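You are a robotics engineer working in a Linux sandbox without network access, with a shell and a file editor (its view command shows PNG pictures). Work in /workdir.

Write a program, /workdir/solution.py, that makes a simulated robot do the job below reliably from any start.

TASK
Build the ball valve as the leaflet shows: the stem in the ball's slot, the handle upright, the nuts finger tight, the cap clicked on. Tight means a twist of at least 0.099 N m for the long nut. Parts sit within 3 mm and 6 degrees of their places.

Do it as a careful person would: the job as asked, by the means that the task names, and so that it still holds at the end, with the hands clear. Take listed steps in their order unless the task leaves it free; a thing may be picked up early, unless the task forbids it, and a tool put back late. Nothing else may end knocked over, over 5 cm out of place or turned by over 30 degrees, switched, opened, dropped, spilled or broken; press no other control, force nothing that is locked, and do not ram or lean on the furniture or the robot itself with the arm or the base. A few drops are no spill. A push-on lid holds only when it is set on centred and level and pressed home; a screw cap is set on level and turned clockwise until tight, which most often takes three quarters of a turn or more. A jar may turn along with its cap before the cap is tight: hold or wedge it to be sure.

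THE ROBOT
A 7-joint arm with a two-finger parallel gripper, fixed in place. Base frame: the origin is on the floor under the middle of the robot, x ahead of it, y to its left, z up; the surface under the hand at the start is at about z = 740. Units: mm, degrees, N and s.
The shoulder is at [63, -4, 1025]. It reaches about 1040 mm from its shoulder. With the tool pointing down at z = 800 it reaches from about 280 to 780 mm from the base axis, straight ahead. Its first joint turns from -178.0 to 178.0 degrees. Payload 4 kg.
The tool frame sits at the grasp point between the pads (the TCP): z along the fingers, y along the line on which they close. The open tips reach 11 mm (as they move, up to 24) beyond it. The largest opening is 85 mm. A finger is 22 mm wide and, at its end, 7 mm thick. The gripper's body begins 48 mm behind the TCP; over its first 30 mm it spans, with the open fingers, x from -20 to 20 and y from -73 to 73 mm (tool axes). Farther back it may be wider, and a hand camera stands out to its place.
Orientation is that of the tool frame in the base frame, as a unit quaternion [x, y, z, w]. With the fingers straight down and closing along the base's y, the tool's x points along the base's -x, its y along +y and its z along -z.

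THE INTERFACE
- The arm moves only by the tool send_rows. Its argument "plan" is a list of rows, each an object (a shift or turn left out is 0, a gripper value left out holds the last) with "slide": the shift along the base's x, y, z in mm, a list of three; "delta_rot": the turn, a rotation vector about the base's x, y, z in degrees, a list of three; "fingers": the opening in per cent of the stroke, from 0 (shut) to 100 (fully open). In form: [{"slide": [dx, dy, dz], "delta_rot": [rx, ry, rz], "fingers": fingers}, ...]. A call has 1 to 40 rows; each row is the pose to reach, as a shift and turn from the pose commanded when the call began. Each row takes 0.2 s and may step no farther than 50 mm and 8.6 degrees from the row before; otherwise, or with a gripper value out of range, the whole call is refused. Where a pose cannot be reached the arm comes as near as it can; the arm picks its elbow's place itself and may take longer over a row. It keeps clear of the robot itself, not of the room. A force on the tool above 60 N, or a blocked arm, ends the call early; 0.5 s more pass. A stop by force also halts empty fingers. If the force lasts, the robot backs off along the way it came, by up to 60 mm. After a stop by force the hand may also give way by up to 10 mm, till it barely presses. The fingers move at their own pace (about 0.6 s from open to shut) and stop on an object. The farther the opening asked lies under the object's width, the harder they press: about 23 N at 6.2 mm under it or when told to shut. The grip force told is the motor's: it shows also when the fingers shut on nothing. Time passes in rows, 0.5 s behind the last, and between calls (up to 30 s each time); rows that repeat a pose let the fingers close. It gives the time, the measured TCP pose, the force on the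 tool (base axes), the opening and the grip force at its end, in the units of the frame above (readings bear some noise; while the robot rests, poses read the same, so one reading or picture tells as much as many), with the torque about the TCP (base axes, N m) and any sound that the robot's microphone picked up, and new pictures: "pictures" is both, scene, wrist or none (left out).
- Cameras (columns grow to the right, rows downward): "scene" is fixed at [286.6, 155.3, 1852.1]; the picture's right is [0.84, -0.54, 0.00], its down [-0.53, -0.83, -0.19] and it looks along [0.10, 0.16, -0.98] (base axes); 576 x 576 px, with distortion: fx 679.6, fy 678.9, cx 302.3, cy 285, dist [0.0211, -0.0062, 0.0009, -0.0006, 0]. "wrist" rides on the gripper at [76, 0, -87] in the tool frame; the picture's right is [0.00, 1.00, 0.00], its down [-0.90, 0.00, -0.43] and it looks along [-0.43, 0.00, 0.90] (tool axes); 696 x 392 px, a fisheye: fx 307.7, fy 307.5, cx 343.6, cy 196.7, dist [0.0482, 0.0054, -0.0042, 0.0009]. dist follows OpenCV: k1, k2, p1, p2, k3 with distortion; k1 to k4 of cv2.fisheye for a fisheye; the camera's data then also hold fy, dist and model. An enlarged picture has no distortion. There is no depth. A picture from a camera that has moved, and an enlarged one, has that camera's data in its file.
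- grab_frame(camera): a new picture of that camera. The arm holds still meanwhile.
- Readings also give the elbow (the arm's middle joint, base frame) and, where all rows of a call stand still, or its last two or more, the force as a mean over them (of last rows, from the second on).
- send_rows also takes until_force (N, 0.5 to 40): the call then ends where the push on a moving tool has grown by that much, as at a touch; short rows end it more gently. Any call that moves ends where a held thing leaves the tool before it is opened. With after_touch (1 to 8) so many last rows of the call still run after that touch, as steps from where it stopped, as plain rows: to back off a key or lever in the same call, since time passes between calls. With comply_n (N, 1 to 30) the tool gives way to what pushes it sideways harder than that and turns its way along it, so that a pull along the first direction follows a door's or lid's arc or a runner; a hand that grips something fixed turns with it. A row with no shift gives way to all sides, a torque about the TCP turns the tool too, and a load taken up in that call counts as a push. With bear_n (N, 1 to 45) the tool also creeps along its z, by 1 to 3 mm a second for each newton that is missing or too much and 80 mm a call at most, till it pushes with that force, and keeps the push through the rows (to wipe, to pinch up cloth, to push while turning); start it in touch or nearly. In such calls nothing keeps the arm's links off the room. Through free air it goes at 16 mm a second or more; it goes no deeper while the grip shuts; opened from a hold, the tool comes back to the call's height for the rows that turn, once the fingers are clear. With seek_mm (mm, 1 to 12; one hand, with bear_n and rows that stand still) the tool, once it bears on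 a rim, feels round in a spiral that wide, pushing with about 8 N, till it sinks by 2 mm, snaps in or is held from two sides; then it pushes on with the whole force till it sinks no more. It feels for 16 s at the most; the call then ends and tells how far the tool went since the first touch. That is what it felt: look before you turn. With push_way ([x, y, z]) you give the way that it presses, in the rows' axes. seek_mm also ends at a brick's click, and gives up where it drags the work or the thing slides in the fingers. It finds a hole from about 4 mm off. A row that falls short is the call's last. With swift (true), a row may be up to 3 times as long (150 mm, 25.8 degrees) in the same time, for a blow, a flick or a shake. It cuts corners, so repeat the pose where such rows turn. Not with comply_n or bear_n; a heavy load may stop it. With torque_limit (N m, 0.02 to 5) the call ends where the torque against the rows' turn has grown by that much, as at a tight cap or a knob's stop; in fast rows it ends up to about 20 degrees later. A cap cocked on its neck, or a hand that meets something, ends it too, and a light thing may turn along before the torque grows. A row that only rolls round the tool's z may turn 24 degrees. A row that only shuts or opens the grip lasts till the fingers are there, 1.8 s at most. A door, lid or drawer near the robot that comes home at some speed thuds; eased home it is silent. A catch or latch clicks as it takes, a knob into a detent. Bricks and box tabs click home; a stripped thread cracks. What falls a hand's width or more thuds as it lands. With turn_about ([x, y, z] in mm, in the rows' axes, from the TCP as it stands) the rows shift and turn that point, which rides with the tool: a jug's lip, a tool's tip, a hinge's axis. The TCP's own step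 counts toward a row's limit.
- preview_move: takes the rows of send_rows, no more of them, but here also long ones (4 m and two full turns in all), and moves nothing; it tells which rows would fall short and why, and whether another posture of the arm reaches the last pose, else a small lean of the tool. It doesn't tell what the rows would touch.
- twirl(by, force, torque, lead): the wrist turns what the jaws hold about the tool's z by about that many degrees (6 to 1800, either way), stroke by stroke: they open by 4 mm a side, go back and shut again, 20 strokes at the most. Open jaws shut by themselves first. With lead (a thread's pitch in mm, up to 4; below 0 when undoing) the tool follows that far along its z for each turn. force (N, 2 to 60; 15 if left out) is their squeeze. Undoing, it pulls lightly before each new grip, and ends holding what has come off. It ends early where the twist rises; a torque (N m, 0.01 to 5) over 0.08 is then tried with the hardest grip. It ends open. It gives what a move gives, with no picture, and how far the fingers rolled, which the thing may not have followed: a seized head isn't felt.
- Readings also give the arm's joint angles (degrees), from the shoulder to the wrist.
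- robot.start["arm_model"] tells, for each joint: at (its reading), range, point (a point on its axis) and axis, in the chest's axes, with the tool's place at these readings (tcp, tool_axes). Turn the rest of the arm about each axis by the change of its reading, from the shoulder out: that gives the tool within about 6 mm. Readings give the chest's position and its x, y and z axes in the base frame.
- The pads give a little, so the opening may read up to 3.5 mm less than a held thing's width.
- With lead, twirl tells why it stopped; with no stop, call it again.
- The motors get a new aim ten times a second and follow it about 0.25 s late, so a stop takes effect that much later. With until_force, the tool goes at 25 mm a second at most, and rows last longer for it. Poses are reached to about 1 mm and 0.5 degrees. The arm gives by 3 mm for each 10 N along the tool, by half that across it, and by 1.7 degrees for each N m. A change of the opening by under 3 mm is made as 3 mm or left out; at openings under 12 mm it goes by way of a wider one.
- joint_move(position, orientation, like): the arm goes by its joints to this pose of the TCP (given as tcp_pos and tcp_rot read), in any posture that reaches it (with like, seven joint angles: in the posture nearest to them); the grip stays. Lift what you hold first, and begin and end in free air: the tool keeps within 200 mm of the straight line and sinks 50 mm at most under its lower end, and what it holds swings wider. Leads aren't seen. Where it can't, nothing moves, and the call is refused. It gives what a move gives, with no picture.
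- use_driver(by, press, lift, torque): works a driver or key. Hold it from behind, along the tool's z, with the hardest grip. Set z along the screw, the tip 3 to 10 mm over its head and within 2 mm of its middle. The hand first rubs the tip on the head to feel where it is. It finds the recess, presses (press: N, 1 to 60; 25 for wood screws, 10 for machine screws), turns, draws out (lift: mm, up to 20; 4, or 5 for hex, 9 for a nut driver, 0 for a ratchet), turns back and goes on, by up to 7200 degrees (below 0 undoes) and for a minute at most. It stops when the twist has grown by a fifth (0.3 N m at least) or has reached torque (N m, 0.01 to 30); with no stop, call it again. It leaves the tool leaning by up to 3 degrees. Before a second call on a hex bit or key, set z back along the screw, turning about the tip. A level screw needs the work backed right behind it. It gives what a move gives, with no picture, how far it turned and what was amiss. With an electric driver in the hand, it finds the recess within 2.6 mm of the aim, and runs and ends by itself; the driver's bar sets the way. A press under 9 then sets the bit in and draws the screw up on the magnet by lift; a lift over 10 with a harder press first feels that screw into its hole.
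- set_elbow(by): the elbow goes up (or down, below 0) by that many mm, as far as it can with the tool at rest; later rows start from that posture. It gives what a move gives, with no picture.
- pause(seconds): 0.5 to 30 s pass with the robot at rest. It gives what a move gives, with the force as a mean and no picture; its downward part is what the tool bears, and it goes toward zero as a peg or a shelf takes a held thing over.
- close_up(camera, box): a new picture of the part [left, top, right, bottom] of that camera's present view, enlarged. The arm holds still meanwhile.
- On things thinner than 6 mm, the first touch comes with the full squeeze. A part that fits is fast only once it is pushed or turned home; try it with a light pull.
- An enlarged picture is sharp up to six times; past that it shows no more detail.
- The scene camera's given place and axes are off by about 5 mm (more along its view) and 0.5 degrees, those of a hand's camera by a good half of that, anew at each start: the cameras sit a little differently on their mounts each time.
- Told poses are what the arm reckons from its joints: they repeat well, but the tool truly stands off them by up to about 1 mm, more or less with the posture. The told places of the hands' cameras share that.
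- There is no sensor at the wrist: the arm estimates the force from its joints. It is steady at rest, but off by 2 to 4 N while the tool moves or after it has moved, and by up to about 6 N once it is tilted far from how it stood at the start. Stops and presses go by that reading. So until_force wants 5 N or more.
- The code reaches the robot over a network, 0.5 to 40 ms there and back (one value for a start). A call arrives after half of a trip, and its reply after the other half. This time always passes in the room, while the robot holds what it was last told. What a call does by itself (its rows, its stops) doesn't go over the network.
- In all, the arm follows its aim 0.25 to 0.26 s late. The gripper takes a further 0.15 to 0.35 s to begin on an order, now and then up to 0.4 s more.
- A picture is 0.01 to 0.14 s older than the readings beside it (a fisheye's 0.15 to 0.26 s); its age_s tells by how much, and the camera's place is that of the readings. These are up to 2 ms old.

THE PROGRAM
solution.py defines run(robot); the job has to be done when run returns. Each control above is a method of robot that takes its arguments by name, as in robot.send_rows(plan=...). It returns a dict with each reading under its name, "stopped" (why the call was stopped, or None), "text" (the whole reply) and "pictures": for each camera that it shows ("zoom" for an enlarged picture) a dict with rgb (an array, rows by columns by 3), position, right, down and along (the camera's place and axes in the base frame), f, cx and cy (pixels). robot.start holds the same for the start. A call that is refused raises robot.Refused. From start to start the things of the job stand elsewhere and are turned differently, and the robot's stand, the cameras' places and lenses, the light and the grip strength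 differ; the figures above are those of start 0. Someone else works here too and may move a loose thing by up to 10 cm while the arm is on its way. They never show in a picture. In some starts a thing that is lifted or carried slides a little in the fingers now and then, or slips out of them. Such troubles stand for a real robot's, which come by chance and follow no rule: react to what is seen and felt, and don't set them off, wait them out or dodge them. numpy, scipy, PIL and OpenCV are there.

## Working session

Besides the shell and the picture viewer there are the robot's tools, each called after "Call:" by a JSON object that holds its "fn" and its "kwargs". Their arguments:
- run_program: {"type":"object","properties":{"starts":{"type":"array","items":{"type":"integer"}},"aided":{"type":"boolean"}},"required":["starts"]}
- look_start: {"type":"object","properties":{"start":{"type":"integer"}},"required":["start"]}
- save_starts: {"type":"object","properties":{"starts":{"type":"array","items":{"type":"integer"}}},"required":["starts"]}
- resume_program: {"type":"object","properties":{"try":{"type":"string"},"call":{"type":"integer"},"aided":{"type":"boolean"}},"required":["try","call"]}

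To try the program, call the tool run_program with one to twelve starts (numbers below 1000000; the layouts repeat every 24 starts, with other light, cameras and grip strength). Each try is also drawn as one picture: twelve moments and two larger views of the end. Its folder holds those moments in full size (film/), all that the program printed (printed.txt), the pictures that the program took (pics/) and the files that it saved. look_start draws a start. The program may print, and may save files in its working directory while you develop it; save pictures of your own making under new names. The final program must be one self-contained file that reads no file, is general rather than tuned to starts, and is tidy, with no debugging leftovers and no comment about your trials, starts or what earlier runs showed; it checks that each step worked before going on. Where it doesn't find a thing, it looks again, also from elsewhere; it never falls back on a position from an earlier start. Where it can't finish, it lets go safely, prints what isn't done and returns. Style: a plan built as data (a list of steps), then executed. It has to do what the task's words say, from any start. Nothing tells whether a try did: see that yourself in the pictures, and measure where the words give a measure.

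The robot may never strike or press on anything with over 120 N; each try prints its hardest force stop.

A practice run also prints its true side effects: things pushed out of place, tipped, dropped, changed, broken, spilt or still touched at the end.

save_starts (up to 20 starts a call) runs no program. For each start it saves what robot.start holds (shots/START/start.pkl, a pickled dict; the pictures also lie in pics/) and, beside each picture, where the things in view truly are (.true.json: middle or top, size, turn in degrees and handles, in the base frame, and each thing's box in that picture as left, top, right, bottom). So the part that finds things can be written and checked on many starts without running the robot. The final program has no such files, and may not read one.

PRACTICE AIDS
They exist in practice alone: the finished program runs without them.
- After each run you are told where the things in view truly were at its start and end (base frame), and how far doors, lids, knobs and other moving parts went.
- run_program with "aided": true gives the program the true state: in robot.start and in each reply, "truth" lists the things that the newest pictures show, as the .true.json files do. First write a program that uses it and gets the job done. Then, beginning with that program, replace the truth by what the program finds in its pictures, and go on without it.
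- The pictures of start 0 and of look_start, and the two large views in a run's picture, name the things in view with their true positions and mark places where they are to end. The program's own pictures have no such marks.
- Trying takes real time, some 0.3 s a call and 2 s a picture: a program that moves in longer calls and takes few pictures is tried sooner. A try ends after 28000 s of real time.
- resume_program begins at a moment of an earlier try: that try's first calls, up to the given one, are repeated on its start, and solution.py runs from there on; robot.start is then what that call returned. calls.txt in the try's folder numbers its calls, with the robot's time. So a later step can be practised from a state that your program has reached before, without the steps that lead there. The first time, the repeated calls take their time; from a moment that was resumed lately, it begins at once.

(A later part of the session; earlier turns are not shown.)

Call:
{"fn": "run_program", "kwargs": {"starts": [24,25,26,27,28,29,30,31,32,33,34,35], "aided": true}}

```text
start 24: the program ran to its end; ended at 32 s after 28 calls; force stops 0; side effects: none; picture: runs/019_start24/film.png
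truly, at the start (base frame, mm): body seal middle [358.0, 597.0, 755.0], turned -47.0 degrees; body seal middle [299.0, 658.0, 755.0], turned -47.0 degrees; ball seat middle [316.0, 405.0, 746.0], turned 109.0 degrees; ball seat middle [294.0, 495.0, 745.0], turned -65.0 degrees; slotted ball middle [218.0, 387.0, 756.0], turned -95.0 degrees; centre body middle [361.0, 214.0, 763.0], turned -112.0 degrees; upper valve end middle [99.0, 509.0, 755.0], turned -144.0 degrees; stud washer middle [601.0, 357.0, 747.0], turned -44.0 degrees; stud washer middle [629.0, 332.0, 755.0], turned -45.0 degrees; stud washer middle [650.0, 255.0, 747.0], turned -40.0 degrees; stud washer middle [616.0, 289.0, 747.0], turned -15.0 degrees; valve stem middle [472.0, 250.0, 752.0], turned -45.0 degrees; gland ring middle [512.0, 216.0, 757.0], turned -45.0 degrees; wing handle middle [549.0, 180.0, 781.0], turned -45.0 degrees; long nut middle [778.0, 226.0, 746.0], turned -43.0 degrees; long nut middle [536.0, 469.0, 746.0], turned 174.0 degrees
truly, at the end (base frame, mm): body seal middle [358.0, 597.0, 755.0], turned -47.0 degrees; body seal middle [299.0, 658.0, 755.0], turned -47.0 degrees; ball seat middle [316.0, 405.0, 746.0], turned 109.0 degrees; ball seat middle [294.0, 495.0, 745.0], turned -65.0 degrees; slotted ball middle [218.0, 387.0, 756.0], turned -95.0 degrees; centre body middle [361.0, 214.0, 763.0], turned -112.0 degrees; upper valve end middle [99.0, 509.0, 755.0], turned -144.0 degrees; stud washer middle [601.0, 357.0, 747.0], turned -44.0 degrees; stud washer middle [629.0, 332.0, 755.0], turned -45.0 degrees; stud washer middle [650.0, 255.0, 747.0], turned -40.0 degrees; stud washer middle [616.0, 289.0, 747.0], turned -15.0 degrees; valve stem middle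 [472.0, 250.0, 752.0], turned -45.0 degrees; gland ring middle [512.0, 216.0, 757.0], turned -45.0 degrees; wing handle middle [549.0, 180.0, 781.0], turned -45.0 degrees; long nut middle [778.0, 226.0, 746.0], turned -43.0 degrees; long nut middle [536.0, 469.0, 746.0], turned 174.0 degrees
1798680393.5504012 1798680423.797312

start 25: the program ran to its end; ended at 31 s after 28 calls; force stops 0; side effects: none; picture: runs/019_start25/film.png
truly, at the start (base frame, mm): body seal middle [353.0, 531.0, 755.0], turned -45.0 degrees; body seal middle [298.0, 586.0, 755.0], turned -45.0 degrees; ball seat middle [473.0, 496.0, 746.0], turned -6.0 degrees; ball seat middle [290.0, 462.0, 745.0], turned -38.0 degrees; slotted ball middle [167.0, 597.0, 756.0], turned 83.0 degrees; centre body middle [366.0, 239.0, 763.0], turned 57.0 degrees; upper valve end middle [161.0, 399.0, 755.0], turned 5.0 degrees; stud washer middle [558.0, 262.0, 747.0], turned -47.0 degrees; stud washer middle [623.0, 233.0, 747.0], turned -49.0 degrees; stud washer middle [665.0, 226.0, 755.0], turned -45.0 degrees; stud washer middle [700.0, 191.0, 755.0], turned -45.0 degrees; valve stem middle [482.0, 166.0, 752.0], turned -41.0 degrees; gland ring middle [512.0, 146.0, 757.0], turned -45.0 degrees; wing handle middle [549.0, 109.0, 781.0], turned -45.0 degrees; long nut middle [360.0, 452.0, 746.0], turned -101.0 degrees; long nut middle [558.0, -5.0, 746.0], turned 154.0 degrees
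truly, at the end (base frame, mm): body seal middle [353.0, 531.0, 755.0], turned -45.0 degrees; body seal middle [298.0, 586.0, 755.0], turned -45.0 degrees; ball seat middle [473.0, 496.0, 746.0], turned -6.0 degrees; ball seat middle [290.0, 462.0, 745.0], turned -38.0 degrees; slotted ball middle [167.0, 597.0, 756.0], turned 83.0 degrees; centre body middle [366.0, 239.0, 763.0], turned 57.0 degrees; upper valve end middle [161.0, 399.0, 755.0], turned 5.0 degrees; stud washer middle [558.0, 262.0, 747.0], turned -47.0 degrees; stud washer middle [623.0, 233.0, 747.0], turned -49.0 degrees; stud washer middle [665.0, 226.0, 755.0], turned -45.0 degrees; stud washer middle [700.0, 191.0, 755.0], turned -45.0 degrees; valve stem middle [482.0, 166.0, 752.0], turned -41.0 degrees; gland ring middle [512.0, 146.0, 757.0], turned -45.0 degrees; wing handle middle [549.0, 109.0, 781.0], turned -45.0 degrees; long nut middle [360.0, 452.0, 746.0], turned -101.0 degrees; long nut middle [558.0, -5.0, 746.0], turned 154.0 degrees
1798680363.1526873 1798680398.3952522

start 26: the program ran to its end; ended at 32 s after 28 calls; force stops 0; side effects: none; picture: runs/019_start26/film.png
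truly, at the start (base frame, mm): body seal middle [317.0, 566.0, 755.0], turned -45.0 degrees; body seal middle [262.0, 622.0, 755.0], turned -45.0 degrees; ball seat middle [221.0, 342.0, 746.0], turned -57.0 degrees; ball seat middle [224.0, 555.0, 745.0], turned -70.0 degrees; slotted ball middle [166.0, 673.0, 756.0], turned 64.0 degrees; centre body middle [261.0, 458.0, 763.0], turned -125.0 degrees; upper valve end middle [95.0, 456.0, 755.0], turned -83.0 degrees; stud washer middle [559.0, 332.0, 755.0], turned -45.0 degrees; stud washer middle [535.0, 298.0, 747.0], turned -56.0 degrees; stud washer middle [633.0, 243.0, 747.0], turned -46.0 degrees; stud washer middle [602.0, 286.0, 747.0], turned -57.0 degrees; valve stem middle [436.0, 214.0, 752.0], turned -45.0 degrees; gland ring middle [477.0, 181.0, 757.0], turned -45.0 degrees; wing handle middle [513.0, 144.0, 781.0], turned -45.0 degrees; long nut middle [428.0, 527.0, 746.0], turned 164.0 degrees; long nut middle [401.0, 233.0, 750.0], turned 141.0 degrees
truly, at the end (base frame, mm): body seal middle [317.0, 566.0, 755.0], turned -45.0 degrees; body seal middle [262.0, 622.0, 755.0], turned -45.0 degrees; ball seat middle [221.0, 342.0, 746.0], turned -57.0 degrees; ball seat middle [224.0, 555.0, 745.0], turned -70.0 degrees; slotted ball middle [166.0, 673.0, 756.0], turned 64.0 degrees; centre body middle [261.0, 458.0, 763.0], turned -125.0 degrees; upper valve end middle [95.0, 456.0, 755.0], turned -83.0 degrees; stud washer middle [559.0, 332.0, 755.0], turned -45.0 degrees; stud washer middle [535.0, 298.0, 747.0], turned -56.0 degrees; stud washer middle [633.0, 243.0, 747.0], turned -46.0 degrees; stud washer middle [602.0, 286.0, 747.0], turned -57.0 degrees; valve stem middle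 [436.0, 214.0, 752.0], turned -45.0 degrees; gland ring middle [477.0, 181.0, 757.0], turned -45.0 degrees; wing handle middle [513.0, 144.0, 781.0], turned -45.0 degrees; long nut middle [428.0, 527.0, 746.0], turned 164.0 degrees; long nut middle [401.0, 233.0, 750.0], turned 141.0 degrees
1798680374.649313 1798680411.652688

start 27: the program ran to its end; ended at 33 s after 28 calls; force stops 0; side effects: none; picture: runs/019_start27/film.png
truly, at the start (base frame, mm): body seal middle [318.0, 700.0, 755.0], turned -42.0 degrees; body seal middle [261.0, 763.0, 755.0], turned -42.0 degrees; ball seat middle [505.0, 587.0, 746.0], turned -146.0 degrees; ball seat middle [201.0, 627.0, 745.0], turned -33.0 degrees; slotted ball middle [143.0, 583.0, 756.0], turned -128.0 degrees; centre body middle [237.0, 458.0, 763.0], turned -81.0 degrees; upper valve end middle [88.0, 704.0, 755.0], turned -15.0 degrees; stud washer middle [559.0, 474.0, 755.0], turned -45.0 degrees; stud washer middle [600.0, 370.0, 747.0], turned -46.0 degrees; stud washer middle [612.0, 411.0, 747.0], turned -34.0 degrees; stud washer middle [651.0, 378.0, 747.0], turned -39.0 degrees; valve stem middle [436.0, 356.0, 752.0], turned -45.0 degrees; gland ring middle [477.0, 323.0, 757.0], turned -45.0 degrees; wing handle middle [513.0, 286.0, 781.0], turned -45.0 degrees; long nut middle [538.0, 356.0, 746.0], turned -174.0 degrees; long nut middle [642.0, 206.0, 746.0], turned 133.0 degrees
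truly, at the end (base frame, mm): body seal middle [318.0, 700.0, 755.0], turned -42.0 degrees; body seal middle [261.0, 763.0, 755.0], turned -42.0 degrees; ball seat middle [505.0, 587.0, 746.0], turned -146.0 degrees; ball seat middle [201.0, 627.0, 745.0], turned -33.0 degrees; slotted ball middle [143.0, 583.0, 756.0], turned -128.0 degrees; centre body middle [237.0, 458.0, 763.0], turned -81.0 degrees; upper valve end middle [88.0, 704.0, 755.0], turned -15.0 degrees; stud washer middle [559.0, 474.0, 755.0], turned -45.0 degrees; stud washer middle [600.0, 370.0, 747.0], turned -46.0 degrees; stud washer middle [612.0, 411.0, 747.0], turned -34.0 degrees; stud washer middle [651.0, 378.0, 747.0], turned -39.0 degrees; valve stem middle [436.0, 356.0, 752.0], turned -45.0 degrees; gland ring middle [477.0, 323.0, 757.0], turned -45.0 degrees; wing handle middle [513.0, 286.0, 781.0], turned -45.0 degrees; long nut middle [538.0, 356.0, 746.0], turned -174.0 degrees; long nut middle [642.0, 206.0, 746.0], turned 133.0 degrees
1798680377.1083746 1798680412.981991

start 28: the program ran to its end; ended at 32 s after 28 calls; force stops 0; side effects: none; picture: runs/019_start28/film.png
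truly, at the start (base frame, mm): body seal middle [248.0, 639.0, 755.0], turned -49.0 degrees; body seal middle [191.0, 692.0, 755.0], turned -45.0 degrees; ball seat middle [221.0, 300.0, 746.0], turned -59.0 degrees; ball seat middle [193.0, 568.0, 745.0], turned -73.0 degrees; slotted ball middle [251.0, 409.0, 756.0], turned 147.0 degrees; centre body middle [348.0, 588.0, 763.0], turned 28.0 degrees; upper valve end middle [132.0, 464.0, 755.0], turned -89.0 degrees; stud washer middle [466.0, 368.0, 747.0], turned -26.0 degrees; stud washer middle [502.0, 332.0, 747.0], turned -53.0 degrees; stud washer middle [559.0, 332.0, 755.0], turned -45.0 degrees; stud washer middle [595.0, 296.0, 755.0], turned -48.0 degrees; valve stem middle [366.0, 285.0, 752.0], turned -45.0 degrees; gland ring middle [406.0, 252.0, 757.0], turned -45.0 degrees; wing handle middle [443.0, 215.0, 781.0], turned -45.0 degrees; long nut middle [668.0, 256.0, 746.0], turned 31.0 degrees; long nut middle [542.0, 289.0, 752.0], turned 160.0 degrees
truly, at the end (base frame, mm): body seal middle [248.0, 639.0, 755.0], turned -49.0 degrees; body seal middle [191.0, 692.0, 755.0], turned -45.0 degrees; ball seat middle [221.0, 300.0, 746.0], turned -59.0 degrees; ball seat middle [193.0, 568.0, 745.0], turned -73.0 degrees; slotted ball middle [251.0, 409.0, 756.0], turned 147.0 degrees; centre body middle [348.0, 588.0, 763.0], turned 28.0 degrees; upper valve end middle [132.0, 464.0, 755.0], turned -89.0 degrees; stud washer middle [466.0, 368.0, 747.0], turned -26.0 degrees; stud washer middle [502.0, 332.0, 747.0], turned -53.0 degrees; stud washer middle [559.0, 332.0, 755.0], turned -45.0 degrees; stud washer middle [595.0, 296.0, 755.0], turned -48.0 degrees; valve stem middle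 [366.0, 285.0, 752.0], turned -45.0 degrees; gland ring middle [406.0, 252.0, 757.0], turned -45.0 degrees; wing handle middle [443.0, 215.0, 781.0], turned -45.0 degrees; long nut middle [668.0, 256.0, 746.0], turned 31.0 degrees; long nut middle [542.0, 289.0, 752.0], turned 160.0 degrees
1798680363.2019818 1798680399.1825671

start 29: the program ran to its end; ended at 31 s after 28 calls; force stops 0; side effects: none; picture: runs/019_start29/film.png
truly, at the start (base frame, mm): body seal middle [286.0, 666.0, 755.0], turned -47.0 degrees; body seal middle [227.0, 728.0, 755.0], turned -45.0 degrees; ball seat middle [324.0, 722.0, 746.0], turned -54.0 degrees; ball seat middle [173.0, 634.0, 745.0], turned -38.0 degrees; slotted ball middle [375.0, 616.0, 756.0], turned -140.0 degrees; centre body middle [217.0, 553.0, 763.0], turned -151.0 degrees; upper valve end middle [48.0, 620.0, 755.0], turned 89.0 degrees; stud washer middle [497.0, 418.0, 747.0], turned -50.0 degrees; stud washer middle [554.0, 379.0, 747.0], turned -42.0 degrees; stud washer middle [581.0, 335.0, 747.0], turned -39.0 degrees; stud washer middle [629.0, 332.0, 755.0], turned -45.0 degrees; valve stem middle [401.0, 320.0, 752.0], turned -45.0 degrees; gland ring middle [441.0, 287.0, 757.0], turned -45.0 degrees; wing handle middle [478.0, 250.0, 781.0], turned -45.0 degrees; long nut middle [370.0, 350.0, 746.0], turned 180.0 degrees; long nut middle [654.0, 264.0, 746.0], turned -20.0 degrees
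truly, at the end (base frame, mm): body seal middle [286.0, 666.0, 755.0], turned -47.0 degrees; body seal middle [227.0, 728.0, 755.0], turned -45.0 degrees; ball seat middle [324.0, 722.0, 746.0], turned -54.0 degrees; ball seat middle [173.0, 634.0, 745.0], turned -38.0 degrees; slotted ball middle [375.0, 616.0, 756.0], turned -140.0 degrees; centre body middle [217.0, 553.0, 763.0], turned -151.0 degrees; upper valve end middle [48.0, 620.0, 755.0], turned 89.0 degrees; stud washer middle [497.0, 418.0, 747.0], turned -50.0 degrees; stud washer middle [554.0, 379.0, 747.0], turned -42.0 degrees; stud washer middle [581.0, 335.0, 747.0], turned -39.0 degrees; stud washer middle [629.0, 332.0, 755.0], turned -45.0 degrees; valve stem middle [401.0, 320.0, 752.0], turned -45.0 degrees; gland ring middle [441.0, 287.0, 757.0], turned -45.0 degrees; wing handle middle [478.0, 250.0, 781.0], turned -45.0 degrees; long nut middle [370.0, 350.0, 746.0], turned 180.0 degrees; long nut middle [654.0, 264.0, 746.0], turned -20.0 degrees
1798680394.740021 1798680425.0715067

start 30: the program ran to its end; ended at 27 s after 27 calls; force stops 0; side effects: none; picture: runs/019_start30/film.png
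truly, at the start (base frame, mm): body seal middle [579.0, 117.0, 755.0], turned -91.0 degrees; body seal middle [575.0, 204.0, 755.0], turned -90.0 degrees; ball seat middle [344.0, 134.0, 746.0], turned -22.0 degrees; ball seat middle [497.0, 202.0, 745.0], turned -64.0 degrees; slotted ball middle [446.0, 78.0, 756.0], turned 110.0 degrees; centre body middle [329.0, -107.0, 763.0], turned -70.0 degrees; upper valve end middle [344.0, 288.0, 755.0], turned -5.0 degrees; stud washer middle [580.0, -210.0, 755.0], turned -90.0 degrees; stud washer middle [558.0, -274.0, 747.0], turned -94.0 degrees; stud washer middle [562.0, -310.0, 753.0], turned -94.0 degrees; stud washer middle [580.0, -360.0, 755.0], turned -90.0 degrees; valve stem middle [410.0, -207.0, 752.0], turned -90.0 degrees; gland ring middle [415.0, -259.0, 757.0], turned -90.0 degrees; wing handle middle [415.0, -311.0, 781.0], turned -90.0 degrees; long nut middle [636.0, -86.0, 746.0], turned -38.0 degrees; long nut middle [473.0, -185.0, 746.0], turned 0.0 degrees
truly, at the end (base frame, mm): body seal middle [579.0, 117.0, 755.0], turned -91.0 degrees; body seal middle [575.0, 204.0, 755.0], turned -90.0 degrees; ball seat middle [344.0, 134.0, 746.0], turned -22.0 degrees; ball seat middle [497.0, 202.0, 745.0], turned -64.0 degrees; slotted ball middle [446.0, 78.0, 756.0], turned 110.0 degrees; centre body middle [329.0, -107.0, 763.0], turned -70.0 degrees; upper valve end middle [344.0, 288.0, 755.0], turned -5.0 degrees; stud washer middle [580.0, -210.0, 755.0], turned -90.0 degrees; stud washer middle [558.0, -274.0, 747.0], turned -94.0 degrees; stud washer middle [562.0, -310.0, 753.0], turned -94.0 degrees; stud washer middle [580.0, -360.0, 755.0], turned -90.0 degrees; valve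 stem middle [410.0, -207.0, 752.0], turned -90.0 degrees; gland ring middle [415.0, -259.0, 757.0], turned -90.0 degrees; wing handle middle [415.0, -311.0, 781.0], turned -90.0 degrees; long nut middle [636.0, -86.0, 746.0], turned -38.0 degrees; long nut middle [473.0, -185.0, 746.0], turned 0.0 degrees
survey out of reach
survey out of reach
1798680363.0085266 1798680396.2180681

start 31: the program ran to its end; ended at 31 s after 28 calls; force stops 0; side effects: none; picture: runs/019_start31/film.png
truly, at the start (base frame, mm): body seal middle [317.0, 566.0, 755.0], turned -45.0 degrees; body seal middle [262.0, 622.0, 755.0], turned -45.0 degrees; ball seat middle [266.0, 338.0, 746.0], turned 101.0 degrees; ball seat middle [225.0, 409.0, 745.0], turned -46.0 degrees; slotted ball middle [290.0, 491.0, 756.0], turned -86.0 degrees; centre body middle [353.0, 250.0, 763.0], turned -115.0 degrees; upper valve end middle [97.0, 509.0, 755.0], turned 125.0 degrees; stud washer middle [559.0, 332.0, 755.0], turned -45.0 degrees; stud washer middle [567.0, 286.0, 747.0], turned -42.0 degrees; stud washer middle [530.0, 295.0, 747.0], turned -50.0 degrees; stud washer middle [665.0, 226.0, 755.0], turned -45.0 degrees; valve stem middle [450.0, 202.0, 752.0], turned -45.0 degrees; gland ring middle [477.0, 181.0, 757.0], turned -45.0 degrees; wing handle middle [513.0, 144.0, 781.0], turned -45.0 degrees; long nut middle [367.0, 132.0, 746.0], turned -137.0 degrees; long nut middle [589.0, 54.0, 746.0], turned 90.0 degrees
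truly, at the end (base frame, mm): body seal middle [317.0, 566.0, 755.0], turned -45.0 degrees; body seal middle [262.0, 622.0, 755.0], turned -45.0 degrees; ball seat middle [266.0, 338.0, 746.0], turned 101.0 degrees; ball seat middle [225.0, 409.0, 745.0], turned -46.0 degrees; slotted ball middle [290.0, 491.0, 756.0], turned -86.0 degrees; centre body middle [353.0, 250.0, 763.0], turned -115.0 degrees; upper valve end middle [97.0, 509.0, 755.0], turned 125.0 degrees; stud washer middle [559.0, 332.0, 755.0], turned -45.0 degrees; stud washer middle [567.0, 286.0, 747.0], turned -42.0 degrees; stud washer middle [530.0, 295.0, 747.0], turned -50.0 degrees; stud washer middle [665.0, 226.0, 755.0], turned -45.0 degrees; valve stem middle [450.0, 202.0, 752.0], turned -45.0 degrees; gland ring middle [477.0, 181.0, 757.0], turned -45.0 degrees; wing handle middle [513.0, 144.0, 781.0], turned -45.0 degrees; long nut middle [367.0, 132.0, 746.0], turned -137.0 degrees; long nut middle [589.0, 54.0, 746.0], turned 90.0 degrees
1798680393.6690984 1798680423.4375973

start 32: the program ran to its end; ended at 33 s after 28 calls; force stops 0; side effects: none; picture: runs/019_start32/film.png
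truly, at the start (base frame, mm): body seal middle [256.0, 636.0, 755.0], turned -47.0 degrees; body seal middle [191.0, 692.0, 755.0], turned -45.0 degrees; ball seat middle [390.0, 560.0, 746.0], turned 21.0 degrees; ball seat middle [123.0, 652.0, 745.0], turned -43.0 degrees; slotted ball middle [119.0, 453.0, 756.0], turned -68.0 degrees; centre body middle [2.0, 703.0, 763.0], turned 64.0 degrees; upper valve end middle [103.0, 808.0, 755.0], turned 142.0 degrees; stud washer middle [470.0, 368.0, 747.0], turned -53.0 degrees; stud washer middle [523.0, 368.0, 755.0], turned -45.0 degrees; stud washer middle [551.0, 303.0, 747.0], turned -40.0 degrees; stud washer middle [594.0, 297.0, 755.0], turned -45.0 degrees; valve stem middle [366.0, 285.0, 752.0], turned -45.0 degrees; gland ring middle [406.0, 252.0, 757.0], turned -45.0 degrees; wing handle middle [443.0, 215.0, 781.0], turned -45.0 degrees; long nut middle [260.0, 374.0, 746.0], turned 5.0 degrees; long nut middle [253.0, 281.0, 746.0], turned 31.0 degrees
truly, at the end (base frame, mm): body seal middle [256.0, 636.0, 755.0], turned -47.0 degrees; body seal middle [191.0, 692.0, 755.0], turned -45.0 degrees; ball seat middle [390.0, 560.0, 746.0], turned 21.0 degrees; ball seat middle [123.0, 652.0, 745.0], turned -43.0 degrees; slotted ball middle [119.0, 453.0, 756.0], turned -68.0 degrees; centre body middle [2.0, 703.0, 763.0], turned 64.0 degrees; upper valve end middle [103.0, 808.0, 755.0], turned 142.0 degrees; stud washer middle [470.0, 368.0, 747.0], turned -53.0 degrees; stud washer middle [523.0, 368.0, 755.0], turned -45.0 degrees; stud washer middle [551.0, 303.0, 747.0], turned -40.0 degrees; stud washer middle [594.0, 297.0, 755.0], turned -45.0 degrees; valve stem middle [366.0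, 285.0, 752.0], turned -45.0 degrees; gland ring middle [406.0, 252.0, 757.0], turned -45.0 degrees; wing handle middle [443.0, 215.0, 781.0], turned -45.0 degrees; long nut middle [260.0, 374.0, 746.0], turned 5.0 degrees; long nut middle [253.0, 281.0, 746.0], turned 31.0 degrees
1798680389.328726 1798680420.6591465

start 33: the program ran to its end; ended at 32 s after 28 calls; force stops 0; side effects: none; picture: runs/019_start33/film.png
truly, at the start (base frame, mm): body seal middle [575.0, 276.0, 755.0], turned -90.0 degrees; body seal middle [575.0, 354.0, 755.0], turned -90.0 degrees; ball seat middle [597.0, 202.0, 746.0], turned -117.0 degrees; ball seat middle [504.0, 286.0, 745.0], turned -90.0 degrees; slotted ball middle [309.0, 409.0, 756.0], turned -97.0 degrees; centre body middle [411.0, 500.0, 763.0], turned 129.0 degrees; upper valve end middle [385.0, 310.0, 755.0], turned 34.0 degrees; stud washer middle [536.0, -118.0, 747.0], turned -98.0 degrees; stud washer middle [570.0, -92.0, 747.0], turned -90.0 degrees; stud washer middle [535.0, -158.0, 747.0], turned -95.0 degrees; stud washer middle [568.0, -210.0, 755.0], turned -90.0 degrees; valve stem middle [410.0, -57.0, 752.0], turned -90.0 degrees; gland ring middle [415.0, -109.0, 757.0], turned -90.0 degrees; wing handle middle [415.0, -161.0, 781.0], turned -90.0 degrees; long nut middle [665.0, -108.0, 746.0], turned -169.0 degrees; long nut middle [426.0, 159.0, 746.0], turned -117.0 degrees
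truly, at the end (base frame, mm): body seal middle [575.0, 276.0, 755.0], turned -90.0 degrees; body seal middle [575.0, 354.0, 755.0], turned -90.0 degrees; ball seat middle [597.0, 202.0, 746.0], turned -117.0 degrees; ball seat middle [504.0, 286.0, 745.0], turned -90.0 degrees; slotted ball middle [309.0, 409.0, 756.0], turned -97.0 degrees; centre body middle [411.0, 500.0, 763.0], turned 129.0 degrees; upper valve end middle [385.0, 310.0, 755.0], turned 34.0 degrees; stud washer middle [536.0, -118.0, 747.0], turned -98.0 degrees; stud washer middle [570.0, -92.0, 747.0], turned -90.0 degrees; stud washer middle [535.0, -158.0, 747.0], turned -95.0 degrees; stud washer middle [568.0, -210.0, 755.0], turned -90.0 degrees; valve stem middle [410.0, -57.0, 752.0], turned -90.0 degrees; gland ring middle [415.0, -109.0, 757.0], turned -90.0 degrees; wing handle middle [415.0, -161.0, 781.0], turned -90.0 degrees; long nut middle [665.0, -108.0, 746.0], turned -169.0 degrees; long nut middle [426.0, 159.0, 746.0], turned -117.0 degrees
1798680362.9964976 1798680398.5567317

start 34: the program ran to its end; ended at 32 s after 28 calls; force stops 0; side effects: none; picture: runs/019_start34/film.png
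truly, at the start (base frame, mm): body seal middle [353.0, 602.0, 755.0], turned -45.0 degrees; body seal middle [294.0, 655.0, 755.0], turned -46.0 degrees; ball seat middle [231.0, 707.0, 746.0], turned -53.0 degrees; ball seat middle [227.0, 560.0, 745.0], turned -57.0 degrees; slotted ball middle [275.0, 364.0, 756.0], turned -72.0 degrees; centre body middle [294.0, 491.0, 763.0], turned -127.0 degrees; upper valve end middle [88.0, 606.0, 755.0], turned -51.0 degrees; stud washer middle [578.0, 319.0, 747.0], turned -30.0 degrees; stud washer middle [617.0, 296.0, 747.0], turned -47.0 degrees; stud washer middle [656.0, 251.0, 747.0], turned -65.0 degrees; stud washer middle [700.0, 262.0, 755.0], turned -45.0 degrees; valve stem middle [472.0, 250.0, 752.0], turned -45.0 degrees; gland ring middle [512.0, 216.0, 757.0], turned -45.0 degrees; wing handle middle [549.0, 180.0, 781.0], turned -45.0 degrees; long nut middle [440.0, 123.0, 746.0], turned -100.0 degrees; long nut middle [331.0, 320.0, 746.0], turned 62.0 degrees
truly, at the end (base frame, mm): body seal middle [353.0, 602.0, 755.0], turned -45.0 degrees; body seal middle [294.0, 655.0, 755.0], turned -46.0 degrees; ball seat middle [231.0, 707.0, 746.0], turned -53.0 degrees; ball seat middle [227.0, 560.0, 745.0], turned -57.0 degrees; slotted ball middle [275.0, 364.0, 756.0], turned -72.0 degrees; centre body middle [294.0, 491.0, 763.0], turned -127.0 degrees; upper valve end middle [88.0, 606.0, 755.0], turned -51.0 degrees; stud washer middle [578.0, 319.0, 747.0], turned -30.0 degrees; stud washer middle [617.0, 296.0, 747.0], turned -47.0 degrees; stud washer middle [656.0, 251.0, 747.0], turned -65.0 degrees; stud washer middle [700.0, 262.0, 755.0], turned -45.0 degrees; valve stem middle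 [472.0, 250.0, 752.0], turned -45.0 degrees; gland ring middle [512.0, 216.0, 757.0], turned -45.0 degrees; wing handle middle [549.0, 180.0, 781.0], turned -45.0 degrees; long nut middle [440.0, 123.0, 746.0], turned -100.0 degrees; long nut middle [331.0, 320.0, 746.0], turned 62.0 degrees
1798680377.31856 1798680414.3878307

start 35: the program ran to its end; ended at 32 s after 28 calls; force stops 0; side effects: none; picture: runs/019_start35/film.png
truly, at the start (base frame, mm): body seal middle [360.0, 607.0, 755.0], turned -43.0 degrees; body seal middle [299.0, 670.0, 755.0], turned -47.0 degrees; ball seat middle [282.0, 498.0, 746.0], turned 105.0 degrees; ball seat middle [222.0, 564.0, 745.0], turned -9.0 degrees; slotted ball middle [35.0, 563.0, 756.0], turned 173.0 degrees; centre body middle [356.0, 283.0, 763.0], turned -69.0 degrees; upper valve end middle [127.0, 494.0, 755.0], turned 3.0 degrees; stud washer middle [600.0, 354.0, 747.0], turned -56.0 degrees; stud washer middle [617.0, 278.0, 747.0], turned -50.0 degrees; stud washer middle [631.0, 333.0, 755.0], turned -40.0 degrees; stud washer middle [688.0, 270.0, 747.0], turned -35.0 degrees; valve stem middle [472.0, 250.0, 752.0], turned -45.0 degrees; gland ring middle [512.0, 216.0, 757.0], turned -45.0 degrees; wing handle middle [549.0, 180.0, 781.0], turned -45.0 degrees; long nut middle [312.0, 430.0, 746.0], turned -145.0 degrees; long nut middle [507.0, 166.0, 752.0], turned -117.0 degrees
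truly, at the end (base frame, mm): body seal middle [360.0, 607.0, 755.0], turned -43.0 degrees; body seal middle [299.0, 670.0, 755.0], turned -47.0 degrees; ball seat middle [282.0, 498.0, 746.0], turned 105.0 degrees; ball seat middle [222.0, 564.0, 745.0], turned -9.0 degrees; slotted ball middle [35.0, 563.0, 756.0], turned 173.0 degrees; centre body middle [356.0, 283.0, 763.0], turned -69.0 degrees; upper valve end middle [127.0, 494.0, 755.0], turned 3.0 degrees; stud washer middle [600.0, 354.0, 747.0], turned -56.0 degrees; stud washer middle [617.0, 278.0, 747.0], turned -50.0 degrees; stud washer middle [631.0, 333.0, 755.0], turned -40.0 degrees; stud washer middle [688.0, 270.0, 747.0], turned -35.0 degrees; valve stem middle [472.0, 250.0, 752.0], turned -45.0 degrees; gland ring middle [512.0, 216.0, 757.0], turned -45.0 degrees; wing handle middle [549.0, 180.0, 781.0], turned -45.0 degrees; long nut middle [312.0, 430.0, 746.0], turned -145.0 degrees; long nut middle [507.0, 166.0, 752.0], turned -117.0 degrees
1798680377.1251307 1798680413.0615504
```

```bash
cd /workdir; tail -qn1 runs/0{19,2?,30}_*/printed.txt
```

```text
1798680393.5504012 1798680423.797312
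1798680363.1526873 1798680398.3952522
1798680374.649313 1798680411.652688
1798680377.1083746 1798680412.981991
1798680363.2019818 1798680399.1825671
1798680394.740021 1798680425.0715067
1798680363.0085266 1798680396.2180681
1798680393.6690984 1798680423.4375973
1798680389.328726 1798680420.6591465
1798680362.9964976 1798680398.5567317
1798680377.31856 1798680414.3878307
1798680377.1251307 1798680413.0615504tail: cannot open 'runs/02?_*/printed.txt' for reading: No such file or directory
tail: cannot open 'runs/030_*/printed.txt' for reading: No such file or directory
```

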